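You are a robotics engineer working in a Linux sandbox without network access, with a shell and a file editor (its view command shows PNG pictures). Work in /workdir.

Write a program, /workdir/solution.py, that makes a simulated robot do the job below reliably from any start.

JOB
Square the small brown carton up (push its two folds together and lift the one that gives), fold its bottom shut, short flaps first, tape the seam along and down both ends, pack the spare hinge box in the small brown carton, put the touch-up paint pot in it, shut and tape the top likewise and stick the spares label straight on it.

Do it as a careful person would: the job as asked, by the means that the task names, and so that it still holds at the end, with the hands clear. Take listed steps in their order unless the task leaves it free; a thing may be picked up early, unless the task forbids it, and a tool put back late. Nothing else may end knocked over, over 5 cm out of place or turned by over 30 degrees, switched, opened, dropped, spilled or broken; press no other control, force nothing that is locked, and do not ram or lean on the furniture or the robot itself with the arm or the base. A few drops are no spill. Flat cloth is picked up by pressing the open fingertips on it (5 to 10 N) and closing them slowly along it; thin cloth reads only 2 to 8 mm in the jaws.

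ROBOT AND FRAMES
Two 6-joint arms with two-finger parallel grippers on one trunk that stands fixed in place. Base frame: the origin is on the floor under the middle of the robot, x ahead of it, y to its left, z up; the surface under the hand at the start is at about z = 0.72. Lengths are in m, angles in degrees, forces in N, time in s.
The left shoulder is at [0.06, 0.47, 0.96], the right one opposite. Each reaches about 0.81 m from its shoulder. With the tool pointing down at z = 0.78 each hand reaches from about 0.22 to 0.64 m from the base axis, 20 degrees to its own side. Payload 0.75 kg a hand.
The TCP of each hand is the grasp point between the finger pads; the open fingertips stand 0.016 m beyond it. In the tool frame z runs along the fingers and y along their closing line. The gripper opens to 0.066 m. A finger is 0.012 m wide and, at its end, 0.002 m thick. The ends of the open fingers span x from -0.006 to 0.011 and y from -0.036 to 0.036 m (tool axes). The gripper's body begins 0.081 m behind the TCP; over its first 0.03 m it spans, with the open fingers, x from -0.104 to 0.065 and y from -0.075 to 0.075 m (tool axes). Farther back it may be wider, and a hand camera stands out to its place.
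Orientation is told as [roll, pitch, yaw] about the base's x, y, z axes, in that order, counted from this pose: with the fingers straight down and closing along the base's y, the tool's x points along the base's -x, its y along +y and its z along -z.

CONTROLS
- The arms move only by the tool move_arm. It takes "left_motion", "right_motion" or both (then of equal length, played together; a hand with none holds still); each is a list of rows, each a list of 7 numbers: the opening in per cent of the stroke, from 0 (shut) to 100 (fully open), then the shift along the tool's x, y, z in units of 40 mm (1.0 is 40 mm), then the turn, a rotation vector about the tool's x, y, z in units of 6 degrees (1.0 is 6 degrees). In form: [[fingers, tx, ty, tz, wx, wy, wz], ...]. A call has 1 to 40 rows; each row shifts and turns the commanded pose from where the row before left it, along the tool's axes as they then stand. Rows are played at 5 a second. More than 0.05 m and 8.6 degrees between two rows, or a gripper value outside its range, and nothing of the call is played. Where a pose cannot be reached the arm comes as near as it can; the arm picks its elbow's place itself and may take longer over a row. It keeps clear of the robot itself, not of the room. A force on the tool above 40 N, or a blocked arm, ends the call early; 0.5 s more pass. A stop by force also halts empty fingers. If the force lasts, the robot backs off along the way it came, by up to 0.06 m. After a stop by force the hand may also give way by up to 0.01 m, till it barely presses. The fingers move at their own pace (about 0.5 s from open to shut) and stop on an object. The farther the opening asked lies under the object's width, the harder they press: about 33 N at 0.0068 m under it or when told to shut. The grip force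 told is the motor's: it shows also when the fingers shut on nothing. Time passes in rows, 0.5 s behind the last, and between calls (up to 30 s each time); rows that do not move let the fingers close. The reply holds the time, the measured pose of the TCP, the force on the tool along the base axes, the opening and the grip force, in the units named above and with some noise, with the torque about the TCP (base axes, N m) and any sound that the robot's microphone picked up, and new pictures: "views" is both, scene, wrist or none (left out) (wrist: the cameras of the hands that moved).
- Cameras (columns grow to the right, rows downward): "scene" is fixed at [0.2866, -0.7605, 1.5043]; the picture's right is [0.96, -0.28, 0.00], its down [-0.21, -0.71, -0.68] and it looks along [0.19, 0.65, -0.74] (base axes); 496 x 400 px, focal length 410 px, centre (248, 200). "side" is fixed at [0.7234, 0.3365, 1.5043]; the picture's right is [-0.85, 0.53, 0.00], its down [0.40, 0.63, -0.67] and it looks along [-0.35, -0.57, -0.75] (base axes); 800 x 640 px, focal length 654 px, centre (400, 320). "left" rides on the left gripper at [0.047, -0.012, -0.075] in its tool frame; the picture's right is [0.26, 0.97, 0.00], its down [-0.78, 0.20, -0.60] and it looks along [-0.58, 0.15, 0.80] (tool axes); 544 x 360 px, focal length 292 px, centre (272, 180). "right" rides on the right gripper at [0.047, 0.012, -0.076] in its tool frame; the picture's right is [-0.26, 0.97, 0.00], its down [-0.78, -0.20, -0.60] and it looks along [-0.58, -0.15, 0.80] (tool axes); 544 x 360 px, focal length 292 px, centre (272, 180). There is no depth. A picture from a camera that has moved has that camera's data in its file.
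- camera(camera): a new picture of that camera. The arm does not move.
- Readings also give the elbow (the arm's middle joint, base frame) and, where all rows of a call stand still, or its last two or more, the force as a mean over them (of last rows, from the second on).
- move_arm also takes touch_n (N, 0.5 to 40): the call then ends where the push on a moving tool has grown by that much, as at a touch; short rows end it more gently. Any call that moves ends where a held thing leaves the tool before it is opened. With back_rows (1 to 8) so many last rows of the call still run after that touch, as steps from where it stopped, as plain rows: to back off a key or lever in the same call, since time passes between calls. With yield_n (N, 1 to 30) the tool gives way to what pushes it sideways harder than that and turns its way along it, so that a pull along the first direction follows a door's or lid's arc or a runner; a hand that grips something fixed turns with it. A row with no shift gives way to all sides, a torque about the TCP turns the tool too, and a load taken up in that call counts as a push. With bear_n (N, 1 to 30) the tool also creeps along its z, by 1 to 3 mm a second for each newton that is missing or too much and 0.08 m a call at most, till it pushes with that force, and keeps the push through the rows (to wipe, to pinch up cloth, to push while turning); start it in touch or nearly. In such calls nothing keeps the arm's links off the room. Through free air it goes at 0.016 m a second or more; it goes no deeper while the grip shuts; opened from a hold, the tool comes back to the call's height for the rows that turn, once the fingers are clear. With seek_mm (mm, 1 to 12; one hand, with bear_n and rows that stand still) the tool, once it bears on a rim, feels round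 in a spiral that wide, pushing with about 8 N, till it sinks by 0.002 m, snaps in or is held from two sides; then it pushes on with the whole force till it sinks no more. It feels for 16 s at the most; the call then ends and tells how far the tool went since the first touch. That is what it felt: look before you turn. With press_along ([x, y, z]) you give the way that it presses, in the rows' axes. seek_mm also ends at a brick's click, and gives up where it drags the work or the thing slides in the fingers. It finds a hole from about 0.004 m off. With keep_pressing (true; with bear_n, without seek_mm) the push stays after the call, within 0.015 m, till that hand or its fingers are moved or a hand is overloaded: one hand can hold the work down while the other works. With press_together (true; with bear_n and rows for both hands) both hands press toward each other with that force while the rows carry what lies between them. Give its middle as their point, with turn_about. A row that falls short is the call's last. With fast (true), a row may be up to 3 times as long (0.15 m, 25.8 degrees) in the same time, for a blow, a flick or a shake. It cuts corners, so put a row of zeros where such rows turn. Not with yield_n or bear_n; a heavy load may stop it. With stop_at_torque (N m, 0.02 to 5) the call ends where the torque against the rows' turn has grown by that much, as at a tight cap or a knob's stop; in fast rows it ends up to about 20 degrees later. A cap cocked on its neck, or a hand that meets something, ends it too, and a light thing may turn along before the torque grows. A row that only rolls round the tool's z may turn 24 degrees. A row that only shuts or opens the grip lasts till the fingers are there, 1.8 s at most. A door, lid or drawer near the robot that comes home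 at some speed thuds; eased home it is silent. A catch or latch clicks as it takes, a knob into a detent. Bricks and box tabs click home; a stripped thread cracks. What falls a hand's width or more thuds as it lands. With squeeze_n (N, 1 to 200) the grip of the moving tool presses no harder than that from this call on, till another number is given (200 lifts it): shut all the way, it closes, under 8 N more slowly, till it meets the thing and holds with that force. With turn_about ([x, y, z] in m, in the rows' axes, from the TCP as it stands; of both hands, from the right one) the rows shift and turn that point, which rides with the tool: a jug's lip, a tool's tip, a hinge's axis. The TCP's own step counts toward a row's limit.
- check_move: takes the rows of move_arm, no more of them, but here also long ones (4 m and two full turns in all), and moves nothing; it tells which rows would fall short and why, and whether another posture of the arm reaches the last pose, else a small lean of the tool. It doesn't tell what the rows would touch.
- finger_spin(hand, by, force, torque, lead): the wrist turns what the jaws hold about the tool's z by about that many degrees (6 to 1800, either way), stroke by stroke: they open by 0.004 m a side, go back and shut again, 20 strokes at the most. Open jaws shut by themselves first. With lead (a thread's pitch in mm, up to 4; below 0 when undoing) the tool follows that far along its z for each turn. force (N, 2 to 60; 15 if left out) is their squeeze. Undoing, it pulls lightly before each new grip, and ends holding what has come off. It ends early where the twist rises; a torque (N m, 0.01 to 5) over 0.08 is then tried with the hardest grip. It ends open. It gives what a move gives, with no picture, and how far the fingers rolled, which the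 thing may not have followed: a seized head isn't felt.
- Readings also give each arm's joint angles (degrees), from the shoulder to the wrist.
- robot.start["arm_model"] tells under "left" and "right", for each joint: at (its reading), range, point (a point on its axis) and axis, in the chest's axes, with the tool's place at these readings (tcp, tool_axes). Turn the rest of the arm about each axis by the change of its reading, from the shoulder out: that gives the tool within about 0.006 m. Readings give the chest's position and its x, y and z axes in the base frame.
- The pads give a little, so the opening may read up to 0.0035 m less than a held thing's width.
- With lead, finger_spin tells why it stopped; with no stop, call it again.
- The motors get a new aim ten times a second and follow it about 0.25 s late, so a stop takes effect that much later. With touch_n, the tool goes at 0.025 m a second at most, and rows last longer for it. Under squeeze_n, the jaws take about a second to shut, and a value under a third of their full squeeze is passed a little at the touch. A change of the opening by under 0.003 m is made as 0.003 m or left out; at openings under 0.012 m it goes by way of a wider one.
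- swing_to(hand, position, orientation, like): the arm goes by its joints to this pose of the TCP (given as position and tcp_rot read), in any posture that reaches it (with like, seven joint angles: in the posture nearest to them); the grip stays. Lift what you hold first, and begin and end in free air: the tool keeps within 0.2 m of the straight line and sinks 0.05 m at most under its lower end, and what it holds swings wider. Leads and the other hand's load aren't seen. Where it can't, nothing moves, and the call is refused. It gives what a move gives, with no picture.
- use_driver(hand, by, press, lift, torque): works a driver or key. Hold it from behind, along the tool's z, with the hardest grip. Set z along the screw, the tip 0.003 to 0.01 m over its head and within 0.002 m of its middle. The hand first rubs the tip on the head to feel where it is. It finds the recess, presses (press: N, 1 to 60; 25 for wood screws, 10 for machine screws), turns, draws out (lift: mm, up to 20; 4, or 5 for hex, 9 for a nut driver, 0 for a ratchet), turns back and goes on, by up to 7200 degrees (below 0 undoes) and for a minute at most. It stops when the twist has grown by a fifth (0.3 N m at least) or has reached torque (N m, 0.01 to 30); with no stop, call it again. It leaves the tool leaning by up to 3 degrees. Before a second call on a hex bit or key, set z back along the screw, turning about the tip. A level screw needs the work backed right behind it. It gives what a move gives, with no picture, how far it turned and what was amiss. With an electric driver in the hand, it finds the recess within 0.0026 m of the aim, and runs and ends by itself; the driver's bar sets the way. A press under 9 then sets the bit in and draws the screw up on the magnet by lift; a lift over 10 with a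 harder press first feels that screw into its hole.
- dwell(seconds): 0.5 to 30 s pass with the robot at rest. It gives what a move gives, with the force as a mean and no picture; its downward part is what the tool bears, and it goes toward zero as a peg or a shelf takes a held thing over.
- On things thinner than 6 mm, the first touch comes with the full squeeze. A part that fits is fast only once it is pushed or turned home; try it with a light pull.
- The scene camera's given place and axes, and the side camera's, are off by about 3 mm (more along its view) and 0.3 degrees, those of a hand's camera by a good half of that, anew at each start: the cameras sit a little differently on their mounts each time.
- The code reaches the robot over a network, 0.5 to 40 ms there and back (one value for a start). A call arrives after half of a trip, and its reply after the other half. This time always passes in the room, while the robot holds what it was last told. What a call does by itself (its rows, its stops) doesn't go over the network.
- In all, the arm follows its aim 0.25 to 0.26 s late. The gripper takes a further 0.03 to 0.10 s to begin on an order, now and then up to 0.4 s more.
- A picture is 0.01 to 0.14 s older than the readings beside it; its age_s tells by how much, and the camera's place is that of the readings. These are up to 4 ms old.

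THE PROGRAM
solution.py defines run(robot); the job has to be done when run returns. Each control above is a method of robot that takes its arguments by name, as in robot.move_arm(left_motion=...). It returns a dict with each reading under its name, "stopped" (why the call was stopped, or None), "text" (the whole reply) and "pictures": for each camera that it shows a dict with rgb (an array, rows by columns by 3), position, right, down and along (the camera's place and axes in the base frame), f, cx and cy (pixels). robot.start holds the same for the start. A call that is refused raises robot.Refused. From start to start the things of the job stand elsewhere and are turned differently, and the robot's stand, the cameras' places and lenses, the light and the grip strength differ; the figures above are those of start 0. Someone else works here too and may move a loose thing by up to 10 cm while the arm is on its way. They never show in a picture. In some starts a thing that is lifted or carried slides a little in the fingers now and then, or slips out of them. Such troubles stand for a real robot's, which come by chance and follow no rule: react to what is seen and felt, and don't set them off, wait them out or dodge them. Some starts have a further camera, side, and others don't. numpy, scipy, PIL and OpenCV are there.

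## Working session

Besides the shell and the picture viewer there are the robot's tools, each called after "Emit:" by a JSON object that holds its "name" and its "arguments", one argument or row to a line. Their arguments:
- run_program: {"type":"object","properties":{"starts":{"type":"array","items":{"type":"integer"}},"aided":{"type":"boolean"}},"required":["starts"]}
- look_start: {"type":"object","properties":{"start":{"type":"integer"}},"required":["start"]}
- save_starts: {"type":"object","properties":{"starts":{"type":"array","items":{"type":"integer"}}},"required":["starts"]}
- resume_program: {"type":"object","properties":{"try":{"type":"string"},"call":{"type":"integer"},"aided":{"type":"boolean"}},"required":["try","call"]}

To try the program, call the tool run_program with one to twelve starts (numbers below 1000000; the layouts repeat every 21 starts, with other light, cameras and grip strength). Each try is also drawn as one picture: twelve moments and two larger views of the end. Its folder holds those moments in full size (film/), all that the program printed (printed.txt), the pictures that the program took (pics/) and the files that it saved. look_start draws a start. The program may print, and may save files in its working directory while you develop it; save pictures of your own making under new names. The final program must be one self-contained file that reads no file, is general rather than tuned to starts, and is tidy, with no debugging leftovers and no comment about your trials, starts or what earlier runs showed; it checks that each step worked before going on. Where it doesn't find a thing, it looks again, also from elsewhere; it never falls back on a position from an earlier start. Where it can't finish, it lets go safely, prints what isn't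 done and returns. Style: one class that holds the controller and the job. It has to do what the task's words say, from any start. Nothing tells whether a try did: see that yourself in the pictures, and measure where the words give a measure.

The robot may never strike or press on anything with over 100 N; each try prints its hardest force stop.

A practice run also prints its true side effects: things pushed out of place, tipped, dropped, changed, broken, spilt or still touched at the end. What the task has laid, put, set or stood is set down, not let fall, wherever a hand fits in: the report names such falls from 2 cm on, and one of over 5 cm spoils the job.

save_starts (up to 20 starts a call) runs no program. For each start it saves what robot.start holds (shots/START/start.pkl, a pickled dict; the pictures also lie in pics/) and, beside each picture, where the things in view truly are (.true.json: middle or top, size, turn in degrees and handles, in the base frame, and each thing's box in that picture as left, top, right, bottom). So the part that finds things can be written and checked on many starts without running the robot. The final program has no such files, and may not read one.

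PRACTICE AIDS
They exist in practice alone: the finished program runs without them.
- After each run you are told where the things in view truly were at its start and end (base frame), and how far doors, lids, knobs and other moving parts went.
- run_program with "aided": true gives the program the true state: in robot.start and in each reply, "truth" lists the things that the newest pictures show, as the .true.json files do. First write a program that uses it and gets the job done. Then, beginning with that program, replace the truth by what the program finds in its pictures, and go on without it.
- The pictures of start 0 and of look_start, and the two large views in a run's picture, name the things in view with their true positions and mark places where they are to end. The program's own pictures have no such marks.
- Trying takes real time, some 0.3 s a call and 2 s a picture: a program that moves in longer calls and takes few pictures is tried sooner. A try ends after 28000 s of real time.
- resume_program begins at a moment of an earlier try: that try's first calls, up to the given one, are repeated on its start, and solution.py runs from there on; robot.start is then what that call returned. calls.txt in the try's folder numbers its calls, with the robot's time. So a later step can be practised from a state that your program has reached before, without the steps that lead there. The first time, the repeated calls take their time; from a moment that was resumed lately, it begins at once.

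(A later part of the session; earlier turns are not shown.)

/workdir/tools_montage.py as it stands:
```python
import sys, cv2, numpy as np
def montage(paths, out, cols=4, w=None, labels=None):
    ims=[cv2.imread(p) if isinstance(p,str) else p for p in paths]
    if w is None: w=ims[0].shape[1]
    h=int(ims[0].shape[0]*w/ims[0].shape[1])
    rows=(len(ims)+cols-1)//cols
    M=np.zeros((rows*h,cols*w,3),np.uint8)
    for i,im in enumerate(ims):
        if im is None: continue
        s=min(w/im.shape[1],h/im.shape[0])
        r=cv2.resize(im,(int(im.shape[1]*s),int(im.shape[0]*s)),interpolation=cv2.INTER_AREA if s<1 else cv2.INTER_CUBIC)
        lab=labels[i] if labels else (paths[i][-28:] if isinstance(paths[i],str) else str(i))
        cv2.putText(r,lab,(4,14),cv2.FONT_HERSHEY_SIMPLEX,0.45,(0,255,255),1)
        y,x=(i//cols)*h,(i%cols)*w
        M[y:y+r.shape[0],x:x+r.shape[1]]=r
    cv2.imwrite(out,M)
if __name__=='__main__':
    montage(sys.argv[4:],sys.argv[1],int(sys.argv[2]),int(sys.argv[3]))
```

Emit:
{"name": "run_program", "arguments": {
  "starts": [10],
  "aided": true
}}

```text
start 10: the program ran to its end; ended at 61 s after 48 calls; force stops 0; side effects: spares gun is still touched; picture: runs/009_start10/film.png
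truly, at the start (base frame, m): small brown carton middle [0.42, -0.015, 0.722], turned -85.0 degrees; spare hinge box middle [0.453, -0.429, 0.741], turned -104.0 degrees; small brown carton inside top [0.375, -0.019, 0.808], turned -85.0 degrees; touch-up paint pot middle [0.56, -0.414, 0.748], turned -125.0 degrees; spares label middle [0.587, 0.168, 0.795], turned -119.0 degrees; small brown carton back wall middle [0.436, -0.184, 0.732], turned to 178.0 degrees (shut 90.0, open 0.0); small brown carton back top flap middle [0.529, -0.175, 0.732], turned to 0.0 degrees (shut 90.0, open 0.0); small brown carton back bottom flap middle [0.342, -0.192, 0.732], turned to 0.0 degrees (shut 90.0, open 0.0); small brown carton left bottom flap middle [0.327, 0.012, 0.729], turned to 0.0 degrees (shut 90.0, open 0.0); small brown carton front bottom flap middle [0.326, -0.023, 0.722], turned to 0.0 degrees (shut 90.0, open 0.0); small brown carton left wall middle [0.416, 0.02, 0.729], turned to 2.0 degrees (shut 90.0, open 0.0); red tape gun middle [0.434, -0.557, 0.749], turned -1.0 degrees; small brown carton left top flap middle [0.506, 0.029, 0.729], turned to 0.0 degrees (shut 90.0, open 0.0); carton leaflet middle [0.799, -0.185, 0.853], turned -92.0 degrees; small brown carton front top flap middle [0.513, -0.006, 0.722], turned to 0.0 degrees (shut 90.0, open 0.0)
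truly, at the end (base frame, m): small brown carton middle [0.42, -0.015, 0.722], turned -85.0 degrees; spare hinge box middle [0.453, -0.429, 0.741], turned -104.0 degrees; small brown carton inside top [0.375, -0.019, 0.809], turned -85.0 degrees; touch-up paint pot middle [0.56, -0.414, 0.748], turned -125.0 degrees; spares label middle [0.587, 0.168, 0.795], turned -119.0 degrees; red tape gun middle [0.436, -0.079, 0.878], turned -47.0 degrees; small brown carton left wall middle [0.416, 0.02, 0.729], turned to 2.0 degrees (shut 90.0, open 0.0); small brown carton left bottom flap middle [0.327, 0.012, 0.729], turned to 0.0 degrees (shut 90.0, open 0.0); small brown carton front bottom flap middle [0.326, -0.023, 0.722], turned to -0.0 degrees (shut 90.0, open 0.0); small brown carton left top flap middle [0.506, 0.029, 0.729], turned to 0.0 degrees (shut 90.0, open 0.0); small brown carton front top flap middle [0.513, -0.006, 0.722], turned to 0.0 degrees (shut 90.0, open 0.0); small brown carton back wall middle [0.436, -0.184, 0.732], turned to 178.0 degrees (shut 90.0, open 0.0); small brown carton back bottom flap middle [0.342, -0.192, 0.732], turned to 0.0 degrees (shut 90.0, open 0.0); small brown carton back top flap middle [0.529, -0.175, 0.731], turned to 0.3 degrees (shut 90.0, open 0.0); label feeder middle [0.61, 0.155, 0.757], turned -119.0 degrees; carton leaflet middle [0.799, -0.185, 0.853], turned -92.0 degrees
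truly, parts that move: small brown carton back wall turns from 90 (shut) to 0 (open) degrees: 178 at the start, 178 to 178 on the way, 178 at the end; small brown carton back top flap turns from 90 (shut) to 0 (open) degrees: 0 at the start, 0 to 0.4 on the way, 0.3 at the end; small brown carton back bottom flap turns from 90 (shut) to 0 (open) degrees: 0 at the start, 0 to 0 on the way, 0 at the end; small brown carton left bottom flap turns from 90 (shut) to 0 (open) degrees: 0 at the start, 0 to 0 on the way, 0 at the end; small brown carton front bottom flap turns from 90 (shut) to 0 (open) degrees: 0 at the start, 0 to 0 on the way, -0 at the end; small brown carton left wall turns from 90 (shut) to 0 (open) degrees: 2 at the start, 2 to 2 on the way, 2 at the end; small brown carton left top flap turns from 90 (shut) to 0 (open) degrees: 0 at the start, 0 to 0 on the way, 0 at the end; small brown carton front top flap turns from 90 (shut) to 0 (open) degrees: 0 at the start, 0 to 0 on the way, 0 at the end
-0.3  0.7 -0.5 -0.1 -0.1  0.1  0.1 -0.1]
#29  r p[ 0.373 -0.574  0.747] e[1. 0. 0.] F[-0.  0.  3.] q[ -27.   23.  145.  144.   19. -159.] o0.053
#30  gun ce[-0.  1. -0.] he[-0.  2. -0.] roller[ 0.575 -0.61   0.749] low 0.72 F[0. 1. 2.] T[0.2, -0.43, -0.04]
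#31  r p[ 0.371 -0.571  0.892] e[-1.  3. -5.] F[  1.   1. -11.] q[-27.  -9. 141.  37.  24. -49.] o0.0217
#31  gun ce[  1.   2. -11.] he[2. 2. 5.] roller[ 0.574 -0.603  0.894] low 0.83 F[  1.   1. -11.] T[-0.12, 0.24, -0.09]
#32  r p[ 0.459 -0.155  1.008] e[-2. -1. -4.] F[-6. -7. -3.] q[ 52.  10. 114.  89. -43.  74.] o0.0217
#32  gun ce[  0.  -2. -13.] he[ 1. -1.  1.] roller[ 0.515 -0.257  0.839] low 0.818 F[-6. -7. -3.] T[0.21, 0.22, 0.19]
#35  gun ce[ -0.  -1. -13.] he[ 1. -1.  2.] roller[ 0.519 -0.26   0.76 ] low 0.739 F[-4. -7. -2.] T[0.21, 0.15, 0.09]
#38 0.005 gun ce[  0.  -1. -13.] he[ 2. -1.  2.] roller[ 0.523 -0.257  0.753] low 0.733 F[-2. -1. -0.] T[0.32, 0.34, 0.01]
#39 0 gun ce[ -0.  -1. -13.] he[ 1. -1.  2.] roller[ 0.523 -0.257  0.747] low 0.727 F[-0.  1. -0.] T[0.27, 0.3, -0.07]
#40 -0.005 gun ce[  0.  -2. -13.] he[ 2. -1.  2.] roller[ 0.523 -0.258  0.743] low 0.722 F[-0.  0.  1.] T[0.26, 0.34, 0.06]
#41 -0.01 gun ce[ -0.  -1. -13.] he[ 2. -1.  2.] roller[ 0.525 -0.259  0.743] low 0.722 F[0. 1. 1.] T[0.09, 0.29, 0.0]
#42 0.03 gun ce[ -0.  -1. -13.] he[ 1. -1.  1.] roller[ 0.512 -0.239  0.743] low 0.723 F[-4. -7.  3.] T[-0.16, 0.03, 0.15]
#42  C[0.42, -0.015, 0.726] yaw -85.0 tilt 2 wall 2 botLRFB 0 0 0 0 top 0 0 0 0
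#43 0.06 gun ce[ -0.  -1. -13.] he[ 1. -1.  2.] roller[ 0.497 -0.214  0.745] low 0.724 F[-3. -7.  1.] T[-0.15, -0.06, 0.14]
#43  C[0.42, -0.015, 0.726] yaw -85.0 tilt 2 wall 2 botLRFB 0 0 0 0 top 0 0 0 0
#44 0.1 gun ce[  1.  -1. -13.] he[ 2. -0.  2.] roller[ 0.479 -0.181  0.746] low 0.725 F[-2. -8.  3.] T[-0.2, -0.1, 0.18]
#44  C[0.42, -0.015, 0.726] yaw -85.0 tilt 2 wall 2 botLRFB 0 0 0 0 top 0 0 0 0
#45 0.14 gun ce[  0.  -1. -13.] he[ 2. -1.  2.] roller[ 0.46  -0.147  0.747] low 0.727 F[-2. -9.  2.] T[-0.17, -0.18, 0.21]
#45  C[0.42, -0.015, 0.722] yaw -85.0 tilt 0 wall 2 botLRFB 0 0 0 0 top 0 0 0 0
['C', 'spare hinge box', 'C inside', 'touch-up paint pot', 'spares label', 'C back wall', 'C back top flap', 'C back bottom flap', 'C left bottom flap', 'C front bottom flap', 'C left wall', 'red tape gun', 'C left top flap', 'carton leaflet', 'C front top flap', 'label feeder', 'orange t-shirt', 'vice jaw', 'vice handle', 'C right top flap', 'C right bottom flap', 'C right wall']
```

```bash
cd /workdir; head -1 runs/009_start10/printed.txt; P=runs/009_start10/pics; ls $P | grep png | tail -5 | tr '\n' ' '; python3 tools_montage.py tmp/m.png 3 600 $(ls $P/*.png | tail -3)
```

```text
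cal 2893 [ 0.1  0.1 -0.3 -0.4  0.6 -2.8 -0.8 -0.8  0.1 -0.   0.1  0.3 -0.1 -0.4] [ 1.4  0.1 -0.1 -4.1  0.6 -4.4 -0.3  0.7 -0.5 -0.1 -0.1  0.1  0.1 -0.1]
043_side.png 044_scene.png 054_side.png 055_scene.png 056_right.png 
```

View /workdir/tmp/m.png

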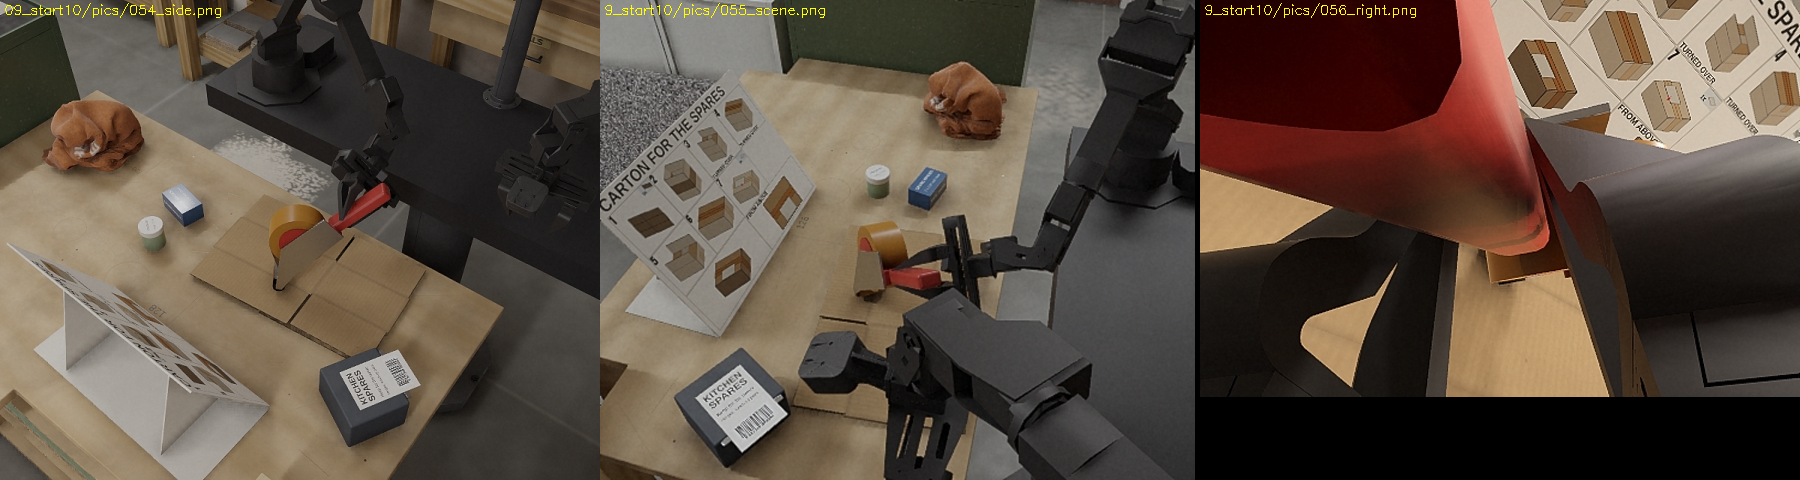

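```bash
cd /workdir && ls -la . src dev runs && cat mk.py
```

```text
.:
total 76
drwxr-xr-x  9 agent agent  4096 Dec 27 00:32 .
drwxr-xr-x 22 root  root   4096 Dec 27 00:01 ..
-rwxr-xr-x  1 agent agent    64 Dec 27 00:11 b.sh
drwxr-xr-x  2 agent agent  4096 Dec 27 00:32 dev
-rwxr-xr-x  1 agent agent   648 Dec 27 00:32 mk.py
drwxr-xr-x  2 agent agent  4096 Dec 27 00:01 pics
drwxr-xr-x 11 agent agent  4096 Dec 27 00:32 runs
drwxr-xr-x 22 agent agent  4096 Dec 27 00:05 shots
-rw-r--r--  1 agent agent 24149 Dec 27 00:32 solution.py
drwxr-xr-x  2 agent agent  4096 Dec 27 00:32 src
drwxr-xr-x  3 agent agent  4096 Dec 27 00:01 start0
drwxr-xr-x  2 agent agent  4096 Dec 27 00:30 tmp
-rw-r--r--  1 agent agent   906 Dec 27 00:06 tools_montage.py

dev:
total 52
drwxr-xr-x 2 agent agent 4096 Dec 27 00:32 .
drwxr-xr-x 9 agent agent 4096 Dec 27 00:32 ..
-rw-r--r-- 1 agent agent 2023 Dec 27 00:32 dev.py
-rw-r--r-- 1 agent agent 1069 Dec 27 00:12 e1.py
-rw-r--r-- 1 agent agent  910 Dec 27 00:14 e2.py
-rw-r--r-- 1 agent agent  595 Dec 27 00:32 e3.py
-rw-r--r-- 1 agent agent 1281 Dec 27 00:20 e4.py
-rw-r--r-- 1 agent agent  804 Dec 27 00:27 e5.py
-rw-r--r-- 1 agent agent  999 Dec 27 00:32 gun.py
-rw-r--r-- 1 agent agent 6440 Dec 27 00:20 lib.py
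-rw-r--r-- 1 agent agent 2014 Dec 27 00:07 lib0.py
-rw-r--r-- 1 agent agent 1153 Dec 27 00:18 vis0.py

runs:
total 44
drwxr-xr-x 11 agent agent 4096 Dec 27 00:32 .
drwxr-xr-x  9 agent agent 4096 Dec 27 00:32 ..
drwxr-xr-x  4 agent agent 4096 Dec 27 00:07 002_start0
drwxr-xr-x  4 agent agent 4096 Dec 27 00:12 003_start14
drwxr-xr-x  4 agent agent 4096 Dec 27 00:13 004_start10
drwxr-xr-x  4 agent agent 4096 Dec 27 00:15 005_start10
drwxr-xr-x  4 agent agent 4096 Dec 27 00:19 006_start10
drwxr-xr-x  4 agent agent 4096 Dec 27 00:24 007_start10
drwxr-xr-x  4 agent agent 4096 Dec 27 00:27 008_start10
drwxr-xr-x  4 agent agent 4096 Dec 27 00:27 008_start16
drwxr-xr-x  4 agent agent 4096 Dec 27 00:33 009_start10

src:
total 32
drwxr-xr-x 2 agent agent  4096 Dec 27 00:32 .
drwxr-xr-x 9 agent agent  4096 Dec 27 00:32 ..
-rw-r--r-- 1 agent agent  4872 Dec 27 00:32 a_geom.py
-rw-r--r-- 1 agent agent  4091 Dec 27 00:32 b_cam.py
-rw-r--r-- 1 agent agent 11557 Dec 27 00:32 m_ctl.py
#!/usr/bin/env python3
"""mk.py exp1.py [exp2.py ...] [@try:call]  -> solution.py (dev build)"""
import sys,glob,pickle,base64
src=''.join(open(f).read() for f in sorted(glob.glob('/workdir/src/[a-y]_*.py')))
state=None; files=[]
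for a in sys.argv[1:]:
    if a[0]=='@':
        t,n=a[1:].split(':'); d=glob.glob(f'/workdir/runs/{t}*')[0]
        state=base64.b64encode(pickle.load(open(d+'/states.pkl','rb'))[int(n)]).decode(); print(d)
    else: files.append(a)
out=src+f'\nSTATE={state!r}\n'+open('/workdir/dev/dev.py').read()+''.join(open(f).read() for f in files)
compile(out,'solution.py','exec'); open('/workdir/solution.py','w').write(out)
```

```bash
cd /workdir && cat src/a_geom.py src/b_cam.py src/m_ctl.py dev/dev.py dev/gun.py
```

```text
"""Make up, pack, tape and label the small brown carton with two arms."""
import itertools

import cv2
import numpy as np
from scipy import ndimage
from scipy.optimize import least_squares
from scipy.spatial.transform import Rotation

HANDS = ('left', 'right')
X, Y, Z = np.eye(3)
TABLE = 0.72


# ---------------------------------------------------------------- geometry

def vec(*a):
    return np.array(a, float)


def norm(v):
    return float(np.linalg.norm(v))


def unit(v):
    v = np.asarray(v, float)
    return v / np.linalg.norm(v)


def cosd(a):
    return np.cos(np.radians(a))


def sind(a):
    return np.sin(np.radians(a))


def wrap(a, period=360.0):
    return (a + period / 2) % period - period / 2


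def heading(v):
    return float(np.degrees(np.arctan2(v[1], v[0])))


def rotvec(v):
    """Rotation matrix of a rotation vector in radians."""
    return cv2.Rodrigues(np.asarray(v, float))[0]


def rot(axis, degrees):
    return rotvec(axis * (np.radians(degrees) / norm(axis)))


def log_rot(R):
    return Rotation.from_matrix(R).as_rotvec()


def angle_between(Ra, Rb):
    return float(np.degrees(np.arccos(np.clip((np.sum(Ra * Rb) - 1) / 2, -1, 1))))


def frame(z, x=None, y=None):
    """Axes with the given z, and x or y as near to the given direction as can be."""
    z = unit(z)
    if y is None:
        x = unit(np.asarray(x, float) - z * np.dot(x, z))
        return np.column_stack([x, np.cross(z, x), z])
    y = unit(np.asarray(y, float) - z * np.dot(y, z))
    return np.column_stack([np.cross(y, z), y, z])


# -------------------------------------------------------------------- arms

DOWN = np.diag([-1.0, 1.0, -1.0])
SHOULDER = {'left': vec(0.06, 0.47, 0.96), 'right': vec(0.06, -0.47, 0.96)}
JOINT_SIGN = {'left': vec(-1, 1, 1, -1, 1, -1), 'right': vec(1, 1, 1, 1, 1, 1)}
JOINT_LOW = vec(-175, -104, 2, -175, -105, -175)
JOINT_HIGH = vec(175, 70, 178, 175, 126, 175)
UPPER_ARM = vec(0.0595, 0, 0.3)
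FOREARM = 0.3
WRIST_TO_TCP = 0.1998
TIP = 0.016
CAMERA_MOUNT = {
    'left': (vec(0.0468, -0.0124, -0.0753), frame([-0.577, 0.153, 0.802], x=[0.256, 0.967, 0])),
    'right': (vec(0.0468, 0.0124, -0.0757), frame([-0.577, -0.153, 0.802], x=[-0.256, 0.967, 0])),
}


def links(hand, q, error=None):
    """TCP, tool axes, elbow and wrist at the joint readings q.

    error: joint offsets (degrees), shift (mm) and tilt (degrees) of the arm's foot, link lengths (mm).
    """
    shoulder, upper, forearm, R = SHOULDER[hand], UPPER_ARM, FOREARM, np.eye(3)
    if error is not None:
        q = q + error[:6]
        shoulder = shoulder + error[6:9] * 1e-3
        R = rotvec(np.radians([error[9], error[10], 0]))
        upper, forearm = upper + vec(error[11], 0, error[12]) * 1e-3, forearm + error[13] * 1e-3
    q = np.asarray(q, float) * JOINT_SIGN[hand]
    R = R @ rot(Z, q[0]) @ rot(Y, q[1])
    elbow = shoulder + R @ upper
    R = R @ rot(Y, q[2])
    wrist = elbow + R[:, 2] * forearm
    R = R @ rot(Z, q[3]) @ rot(Y, q[4]) @ rot(Z, q[5])
    return wrist + R[:, 2] * WRIST_TO_TCP, R, elbow, wrist


def fk(hand, q, error=None):
    return links(hand, q, error)[:2]


def corrected(hand, q, error, p, R):
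    """The true pose of something on the tool that the motors read as (p, R)."""
    (p_read, R_read), (p_true, R_true) = fk(hand, q), fk(hand, q, error)
    turn = R_true @ R_read.T
    return p_true + turn @ (p - p_read), turn @ R


def ik_all(hand, p, R):
    """Both wrist postures for a pose (elbow up); none where it is out of reach."""
    w = p - R[:, 2] * WRIST_TO_TCP - SHOULDER[hand]
    upper = norm(UPPER_ARM)
    lean = np.degrees(np.arctan2(UPPER_ARM[0], UPPER_ARM[2]))
    c = (w @ w - upper ** 2 - FOREARM ** 2) / (2 * upper * FOREARM)
    if abs(c) > 1:
        return []
    bend = np.degrees(np.arccos(c))
    q1, q3 = heading(w), bend + lean
    q2 = np.degrees(np.arctan2(np.hypot(w[0], w[1]), w[2])
                    - np.arctan2(FOREARM * sind(bend), upper + FOREARM * cosd(bend))) - lean
    M = (rot(Z, q1) @ rot(Y, q2 + q3)).T @ R
    q5 = np.degrees(np.arccos(np.clip(M[2, 2], -1, 1)))
    q4, q6 = heading(M[:, 2]), heading([-M[2, 0], M[2, 1]])
    return [vec(q1, q2, q3, q4, q5, q6) * JOINT_SIGN[hand],
            vec(q1, q2, q3, wrap(q4 + 180), -q5, wrap(q6 + 180)) * JOINT_SIGN[hand]]


def ik(hand, p, R, near, error):
    """The joint readings, in the posture nearest to near, that truly bring the tool to a pose; or None."""
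    aim_p, aim_R, q = p, R, near + error[:6]
    for _ in range(3):
        choices = ik_all(hand, aim_p, aim_R)
        if not choices:
            return None
        q = min(choices, key=lambda c: np.abs(c - q).sum())
        got_p, got_R = fk(hand, q - error[:6], error)
        aim_p, aim_R = aim_p + p - got_p, R @ got_R.T @ aim_R
    return q - error[:6]


def joint_margin(q):
    return min((q - JOINT_LOW).min(), (JOINT_HIGH - q).min())


# ----------------------------------------------------------------- cameras

# Where the open fingers lie in the right hand's picture, in units of the focal length from its centre.
FINGER_SHADOWS = [[(-0.3, -0.19), (-0.26, -0.06), (-0.4, 0.9), (-1.3, 0.9), (-1.3, 0.3)],
                  [(0.27, -0.36), (1.3, -0.3), (1.3, 0.9), (0.85, 0.9), (0.27, -0.2)]]


def project(view, points):
    """Pixel coordinates (pixel centres at whole numbers) of base-frame points."""
    d = (np.asarray(points, float) - view['p']) @ view['R']
    return d[..., :2] / np.maximum(d[..., 2:], 1e-3) * view['f'] + view['c']


def rays(view, pixels):
    d = (np.asarray(pixels, float) - view['c']) / view['f']
    return np.concatenate([d, np.ones_like(d[..., :1])], -1) @ view['R'].T


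def on_level(view, pixels, z):
    """Where the rays through these pixels meet the height z."""
    d = rays(view, pixels)
    return view['p'] + d * (z - view['p'][2]) / np.minimum(d[..., 2:], -1e-3)


def make_view(name, picture, q=None):
    """A picture with its camera's data, the joint readings and the mask of what the fingers leave free."""
    rgb = np.ascontiguousarray(picture['rgb'])
    view = dict(name=name, rgb=rgb, q=q, f=picture['f'], c=vec(picture['cx'], picture['cy']) - 0.5,
                p0=np.array(picture['position'], float), R0=frame(picture['along'], x=picture['right']),
                free=np.ones(rgb.shape[:2], np.uint8))
    view['p'], view['R'] = view['p0'], view['R0']
    if name in HANDS:
        mirror = vec(1 if name == 'right' else -1, 1)
        for shadow in FINGER_SHADOWS:
            cv2.fillPoly(view['free'], [np.int32(np.array(shadow) * mirror * view['f'] + view['c'])], 0)
    return view


def camera_pose(view, error):
    """A camera's true pose, given its mounting error and, for a hand's camera, the arm's errors."""
    p, R = view['p0'], view['R0']
    if view['q'] is not None:
        p, R = corrected(view['name'], view['q'], error[6:], p, R)
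    return p + R @ error[:3] * 1e-3, R @ rotvec(np.radians(error[3:6]))


def features(view):
    if 'features' not in view:
        grey = cv2.cvtColor(view['rgb'], cv2.COLOR_RGB2GRAY)
        grey = cv2.createCLAHE(2.0, (4, 4)).apply(cv2.GaussianBlur(grey, (0, 0), 0.6))
        sift = cv2.SIFT_create(1500, contrastThreshold=0.02, enable_precise_upscale=True)
        points, descriptors = sift.detectAndCompute(grey, view['free'])
        if descriptors is None:
            points, descriptors = [], np.zeros((0, 128), np.float32)
        view['features'] = (np.array([k.pt for k in points]).reshape(-1, 2),
                            np.sqrt(descriptors / (descriptors.sum(1, keepdims=True) + 1e-6)))
    return view['features']


def epipolar_error(a, b, da, db):
    """How far, in pixels, rays da from view a and db from view b miss each other."""
    base = b['p'] - a['p']
    na, nb = np.cross(base, da), np.cross(base, db)
    spread = (np.sum((na @ b['R'][:, :2]) ** 2, -1) / b['f'] ** 2
              + np.sum((nb @ a['R'][:, :2]) ** 2, -1) / a['f'] ** 2)
    return np.sum(na * db, -1) / np.sqrt(spread + 1e-18)


def match(a, b, gate):
    """Pixel pairs that look alike in two views and lie within gate pixels of each other's epipolar line."""
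    (pa, fa), (pb, fb) = features(a), features(b)
    if min(len(pa), len(pb)) < 3:
        return pa[:0], pb[:0]
    distance = np.sqrt(np.maximum(2 - 2 * fa @ fb.T, 0))
    best = distance.argmin(1)
    two = np.partition(distance, 1, axis=1)[:, :2]
    keep = (distance.argmin(0)[best] == np.arange(len(pa))) & (two[:, 0] < 0.85 * two[:, 1]) & (two[:, 0] < 0.5)
    pa, pb = pa[keep], pb[best[keep]]
    keep = np.abs(epipolar_error(a, b, rays(a, pa), rays(b, pb))) < gate
    return pa[keep], pb[keep]


def triangulate(a, b, pa, pb):
    da, db = rays(a, pa), rays(b, pb)
    n = np.cross(da, db)
    base, area = b['p'] - a['p'], np.sum(n * n, -1) + 1e-12
    ta, tb = np.sum(np.cross(base, db) * n, -1) / area, np.sum(np.cross(base, da) * n, -1) / area
    return (a['p'] + da * ta[:, None] + b['p'] + db * tb[:, None]) / 2, np.minimum(ta, tb)


# ------------------------------------------------------------ the controller

# Spread of the unknowns: camera mount (mm, degrees), then the arm's errors as links() takes them.
ARM_SPREAD = vec(*[1.7] * 3, *[0.17] * 3, 1.2, 0.6, 0.8, 3, 2, 3, 3, 3, 2, 0.25, 0.25, 1.5, 1.5, 1.5)
ERROR_SPREAD = {'left': ARM_SPREAD, 'right': ARM_SPREAD, 'scene': vec(3, 3, 6, 0.3, 0.3, 0.3)}
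# The joints come to rest this far from their aim: always the same way (sag), and against their motion.
SAG = {'left': vec(0, 0.45, 0.15, 0, 0.1, 0), 'right': vec(0, 0.45, 0.15, 0, 0.1, 0)}
FRICTION = vec(0.03, 0.65, 0.5, 0.35, 0.22, 0.18)
SURVEY = {
    'left': [(63, 16, 94, -14, 58, 2), (64, 10, 81, -21, 83, -8), (22, 40, 45, 23, 110, -53),
             (29, -16, 104, 4, 72, -68), (-4, 1, 122, 79, 85, 6), (-2, 22, 83, 75, 94, 41),
             (53, 2, 106, 4, 30, 128), (52, 12, 98, 0, 72, 40)],
    'right': [(43, -15, 108, -2, 70, 91), (31, -16, 138, 48, 33, 27), (-25, 27, 75, 72, 105, 56),
              (-49, -15, 124, 61, 102, 10), (31, 47, 40, -5, 109, -29), (54, -3, 114, -55, 94, -40),
              (-17, -33, 121, 2, 68, -97), (0, -8, 112, 0, 78, -5)],
}
OPEN, SHUT = 100.0, 0.0


class Job:
    """Controller and job. Poses are true poses (p, R) in the base frame; the arms' errors are calibrated out."""

    def __init__(self, robot):
        self.robot = robot
        self.reply = robot.start
        self.error = {name: np.zeros(len(spread)) for name, spread in ERROR_SPREAD.items()}
        self.grip = {hand: OPEN for hand in HANDS}
        self.command, self.goal, self.trim, self.way = {}, {}, {}, {}
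        for hand in HANDS:
            self.start_from_reading(hand)

    # ----- readings

    def call(self, control, **arguments):
        reply = getattr(self.robot, control)(**arguments)
        if 'left_position' in reply:
            self.reply = reply
        return reply

    def joints(self, hand):
        return np.delete(np.array(self.reply[hand + '_joint angles'], float), 2)

    def read_pose(self, hand):
        turn = Rotation.from_euler('xyz', self.reply[hand + '_tcp_rot'], degrees=True).as_matrix()
        return np.array(self.reply[hand + '_position'], float), turn @ DOWN

    def pose(self, hand):
        """Where the tool truly is."""
        return corrected(hand, self.joints(hand), self.error[hand][6:], *self.read_pose(hand))

    def aim(self, hand):
        """Where the tool was last sent."""
        return fk(hand, self.goal[hand], self.error[hand][6:])

    def opening(self, hand):
        return self.reply[hand + '_opening']

    def force(self, hand):
        return np.array(self.reply[hand + '_wrist_force'], float)

    def start_from_reading(self, hand):
        self.command[hand] = self.read_pose(hand)
        self.goal[hand] = self.joints(hand)
        self.trim[hand] = np.zeros(6)
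        self.way[hand] = np.zeros(6)

    # ----- motion

    def solve(self, hand, pose, near=None):
        q = ik(hand, pose[0], pose[1], self.goal[hand] if near is None else near, self.error[hand][6:])
        if q is None or joint_margin(q) < 1:
            raise RuntimeError(f'the {hand} hand cannot reach {np.round(pose[0], 3)}')
        return q

    def posture(self, hand, pose):
        """Joint readings for a pose, in the wrist posture that is near and leaves room to move."""
        choices = [ik(hand, *pose[:2], q, self.error[hand][6:]) for q in ik_all(hand, *pose[:2])]
        choices = [q for q in choices if q is not None and joint_margin(q) >= 1]
        if not choices:
            raise RuntimeError(f'the {hand} hand cannot reach {np.round(pose[0], 3)}')
        return min(choices, key=lambda q: np.abs(q - self.goal[hand]).max() / 4 + np.abs(q[[3, 5]]).max())

    @staticmethod
    def steps(a, b, speed):
        """How many rows the way from pose a to pose b takes; at speed 1 a row is 30 mm or 6.5 degrees."""
        return max(1, int(np.ceil(max(norm(b[0] - a[0]) / 0.03, angle_between(a[1], b[1]) / 6.5) / speed - 1e-3)))

    def by_joints(self, hand, q_from, q_to, speed=1.0):
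        poses = [fk(hand, q_from + (q_to - q_from) * k / 8) for k in range(9)]
        pace = max(max(norm(b[0] - a[0]) / 0.03, angle_between(a[1], b[1]) / 6.5) for a, b in zip(poses, poses[1:]))
        n = max(1, int(np.ceil(max(pace * 8, np.abs(q_to - q_from).max() / 10) / speed)))
        return [q_from + (q_to - q_from) * k / n for k in range(1, n + 1)]

    def by_lines(self, ways, speed=1.0):
        """Joint rows along straight lines through the poses of ways {hand: poses}, the hands in step."""
        rows = {hand: [] for hand in ways}
        at = {hand: self.aim(hand) for hand in ways}
        for leg in range(max(len(poses) for poses in ways.values())):
            to = {hand: poses[min(leg, len(poses) - 1)] for hand, poses in ways.items()}
            n = max(self.steps(at[hand], to[hand], speed) for hand in ways)
            for hand in ways:
                (p0, R0), (p1, R1) = at[hand][:2], to[hand][:2]
                turn = log_rot(R0.T @ R1)
                for k in range(1, n + 1):
                    last = rows[hand][-1] if rows[hand] else self.goal[hand]
                    q = self.solve(hand, (p0 + (p1 - p0) * k / n, R0 @ rotvec(turn * k / n)), last)
                    if np.abs(q - last).max() > 75:
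                        raise RuntimeError(f'the {hand} wrist would flip over at {np.round(p1, 3)}')
                    rows[hand].append(q)
            at = to
        return rows

    def play(self, rows, grip=None, rest=0, **options):
        """Plays joint rows {hand: [q]}, aiming ahead of sag and friction. Tells whether they all ran."""
        self.grip.update(grip or {})
        count = max(len(qs) for qs in rows.values()) + rest
        motions, states = {}, {}
        for hand, qs in rows.items():
            (p0, R0), q0, way = self.command[hand], self.goal[hand], self.way[hand]
            motions[hand], states[hand] = [], []
            for q in list(qs) + [qs[-1] if len(qs) else q0] * (count - len(qs)):
                way = np.clip(way + (q - q0) / 0.3, -1, 1)
                p, R = fk(hand, q - SAG[hand] + FRICTION * way + self.trim[hand]) if len(qs) else (p0, R0)
                shift, turn = R0.T @ (p - p0), np.degrees(log_rot(R0.T @ R))
                shift, turn = shift * min(1, 0.049 / (norm(shift) + 1e-9)), turn * min(1, 8.5 / (norm(turn) + 1e-9))
                motions[hand].append([self.grip[hand], *(shift / 0.04).tolist(), *(turn / 6).tolist()])
                p0, R0, q0 = p0 + R0 @ shift, R0 @ rotvec(np.radians(turn)), q
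                states[hand].append(((p0, R0), q0, way))
        for first in range(0, count, 40):
            last = min(first + 40, count) - 1
            for hand in rows:
                self.command[hand], self.goal[hand], self.way[hand] = states[hand][last]
            reply = self.call('move_arm', **{hand + '_motion': motions[hand][first:last + 1] for hand in rows},
                              **options)
            if reply['stopped']:
                for hand in rows:
                    self.start_from_reading(hand)
                return False
        return True

    def move(self, speed=1.0, left=None, right=None, **options):
        """Moves one hand or both along straight lines; each is given a pose or a list of poses."""
        ways = {hand: way if isinstance(way, list) else [way]
                for hand, way in zip(HANDS, (left, right)) if way is not None}
        return self.play(self.by_lines(ways, speed), **options)

    def shift(self, hand, step, speed=1.0, **options):
        p, R = self.aim(hand)
        return self.move(speed, **{hand: (p + step, R)}, **options)

    def swing(self, left=None, right=None, speed=1.0, **options):
        """Moves one hand or both by their joints, in free air, to a pose or to joint readings."""
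        rows = {}
        for hand, to in zip(HANDS, (left, right)):
            if to is not None:
                self.trim[hand] = np.zeros(6)
                q = self.posture(hand, to) if len(to) == 2 else np.array(to, float)
                rows[hand] = self.by_joints(hand, self.goal[hand], q, speed)
        return self.play(rows, **options)

    def settle(self, *hands, within=0.0015):
        """Makes up for what the soft joints lag behind their goal. For use in free air."""
        for _ in range(3):
            off = [hand for hand in hands if norm(self.pose(hand)[0] - self.aim(hand)[0]) > within
                   or angle_between(self.pose(hand)[1], self.aim(hand)[1]) > 1.0]
            if not off:
                break
            for hand in off:
                lag = np.clip(self.goal[hand] - self.joints(hand), -2, 2)
                lag[np.abs(lag) < 0.08] = 0
                self.trim[hand] = np.clip(self.trim[hand] + 0.9 * lag, -2, 2)
                self.way[hand] = np.clip(self.way[hand] + lag / 0.3, -1, 1)
            self.play({hand: [self.goal[hand]] for hand in off}, rest=1)

    def fingers(self, left=None, right=None, **options):
        grip = {hand: value for hand, value in zip(HANDS, (left, right)) if value is not None}
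        self.play({hand: [] for hand in grip}, grip=grip, rest=3, **options)

    # ----- cameras

    def placed(self, view):
        view['p'], view['R'] = camera_pose(view, self.error[view['name']])
        return view

    def look(self, name):
        picture = self.call('camera', camera=name)['pictures'][name]
        return self.placed(make_view(name, picture, self.joints(name) if name in HANDS else None))

    def survey(self):
        """Pictures of the table from many postures of both arms."""
        views = []
        for k, (left, right) in enumerate(zip(SURVEY['left'], SURVEY['right'])):
            self.swing(left, right, speed=1.2, rest=2)
            views += [self.look(hand) for hand in HANDS]
            if k == 3:
                views.append(self.look('scene'))
        return views

    def calibrate(self, views, extra=None):
        """Finds the errors of the arms and cameras that make the pictures agree with each other.

        extra() may give further residuals, in units of their spread, that depend on the views' poses.
        """
        names = list(ERROR_SPREAD)
        spread = np.concatenate([ERROR_SPREAD[name] for name in names])
        cuts = np.cumsum([len(ERROR_SPREAD[name]) for name in names])[:-1]
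        pairs = [(a, b, *match(a, b, 6 if extra else 50)) for a, b in itertools.combinations(views, 2)]
        pairs = [pair for pair in pairs if len(pair[2]) >= 6]

        def residuals(x):
            self.error = dict(zip(names, np.split(x, cuts)))
            for view in views:
                self.placed(view)
            misses = [epipolar_error(a, b, rays(a, pa), rays(b, pb)) for a, b, pa, pb in pairs]
            return np.concatenate(misses + [extra() if extra else []])

        x = np.concatenate([self.error[name] for name in names])
        for scale in (1, 1) if extra else (20, 10, 5, 2.5, 1.5, 1, 1):
            r = residuals(x)
            jacobian = np.array([(residuals(x + e * 1e-3) - r) / 1e-3 for e in np.eye(len(x))]).T
            step = np.zeros(len(x))
            for _ in range(8):
                weight = 1 / (1 + ((r + jacobian @ step) / scale) ** 2) ** 2 / max(scale, 1.5) ** 2
                step = -np.linalg.solve(jacobian.T @ (jacobian * weight[:, None]) + np.diag(spread ** -2.0),
                                        jacobian.T @ (weight * r) + x / spread ** 2)
            x = x + step
        return int(np.sum(np.abs(residuals(x)) < 1.5))


import pickle, base64, traceback, copy
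np.set_printoptions(precision=3,suppress=True,linewidth=200)
class Dev(Job):
    def __init__(s,robot):
        s.T={}; s.n=0; s.states={}
        Job.__init__(s,robot)
        if STATE: s.__dict__.update(pickle.loads(base64.b64decode(STATE)))
        s.truth(robot.start)
    def truth(s,r):
        for t in r.get('truth') or []: s.T[t['name'].replace('small brown carton','C')]=t
    def snap(s): s.states[s.n]=pickle.dumps({k:v for k,v in s.__dict__.items() if k not in('robot','reply','states','views')})
    def call(s,control,**kw):
        r=Job.call(s,control,**kw); s.n+=1; s.truth(r)
        if r['stopped']: print(f'#{s.n} STOP',r['stopped'][:90])
        for l in r['text'].split('\n'):
            if l.split(':')[0] not in KNOWN and not l.startswith(('left_','right_','stopped')) and 'joints allow' not in l: print(f'#{s.n} TEXT',l[:200])
        s.snap(); return r
    def play(s,*a,**k):
        ok=Job.play(s,*a,**k); s.snap(); return ok
    def rep(s,h,tag=''):
        p,R=s.pose(h); pc,Rc=s.aim(h)
        print(f"#{s.n} {tag} {h[0]} p{p} e{((p-pc)*1000).round(0)} F{s.force(h).round()} q{s.joints(h).round(0)} o{s.opening(h)}")
    def state(s,tag=''):
        T=s.T; g=lambda k:(lambda v:'-' if v is None else str(round(v)))(T.get(k,{}).get('now'))
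        c=T.get('C',{})
        print(f"#{s.n} {tag} C{c.get('centre')} yaw {c.get('yaw')} tilt {c.get('tilt')} wall {g('C left wall')} botLRFB",*[g(f'C {a} bottom flap') for a in('left','right','front','back')],'top',*[g(f'C {a} top flap') for a in('left','right','front','back')])
    def pic(s,*names):
        for n in names: s.call('camera',camera=n)
    def cal(s):
        s.views=s.survey(); n=s.calibrate(s.views); print('cal',n,*[s.error[h][6:].round(1) for h in HANDS]); s.snap()
KNOWN={'time_s','chest position','chest axes','taken'}
def run(robot):
    c=Dev(robot)
    try: experiment(c)
    except Exception: print(traceback.format_exc()[-700:])
    pickle.dump(c.states,open('states.pkl','wb'))
ROLLER=vec(.141,-.05,0); GRASP=vec(-.062,-.018,-.002); GAM=30
GT=frame([sind(GAM),0,-cosd(GAM)],y=[0,1,0])
def gunR(travel,beta):
    t=unit(travel); u=-t*cosd(beta)-Z*sind(beta); v=-t*sind(beta)+Z*cosd(beta)
    return np.column_stack([u,v,np.cross(u,v)])
def gun_tool(roller,Rg): return roller+Rg@(GRASP-ROLLER),Rg@GT
def gstate(c,tag=''):
    g=c.T['red tape gun']; ce=vec(*g['centre']); hd=vec(*g['handles'][0])
    p,R=c.pose('right'); Rg=R@GT.T; o=p-Rg@GRASP
    print(f"#{c.n} {tag} gun ce{(Rg.T@(ce-o)*1000).round()} he{(Rg.T@(hd-o-Rg@vec(-.094,-.017,0))*1000).round()} roller{o+Rg@ROLLER} low {g['foot_top_z'][0]} F{c.force('right').round()} T{c.reply['right_torque']}")
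def pick_gun(c):
    g=c.T['red tape gun']; o=vec(*g['centre']); Rg=rot(Z,g['yaw'])
    p=o+Rg@GRASP; R=Rg@GT
    c.swing(right=(p+vec(0,0,.10),R),grip={'right':80}); c.move(.6,right=(p,R)); c.settle('right'); c.rep('right')
    c.fingers(right=SHUT); gstate(c)
    c.shift('right',Z*.15,.6); c.rep('right'); gstate(c)
```

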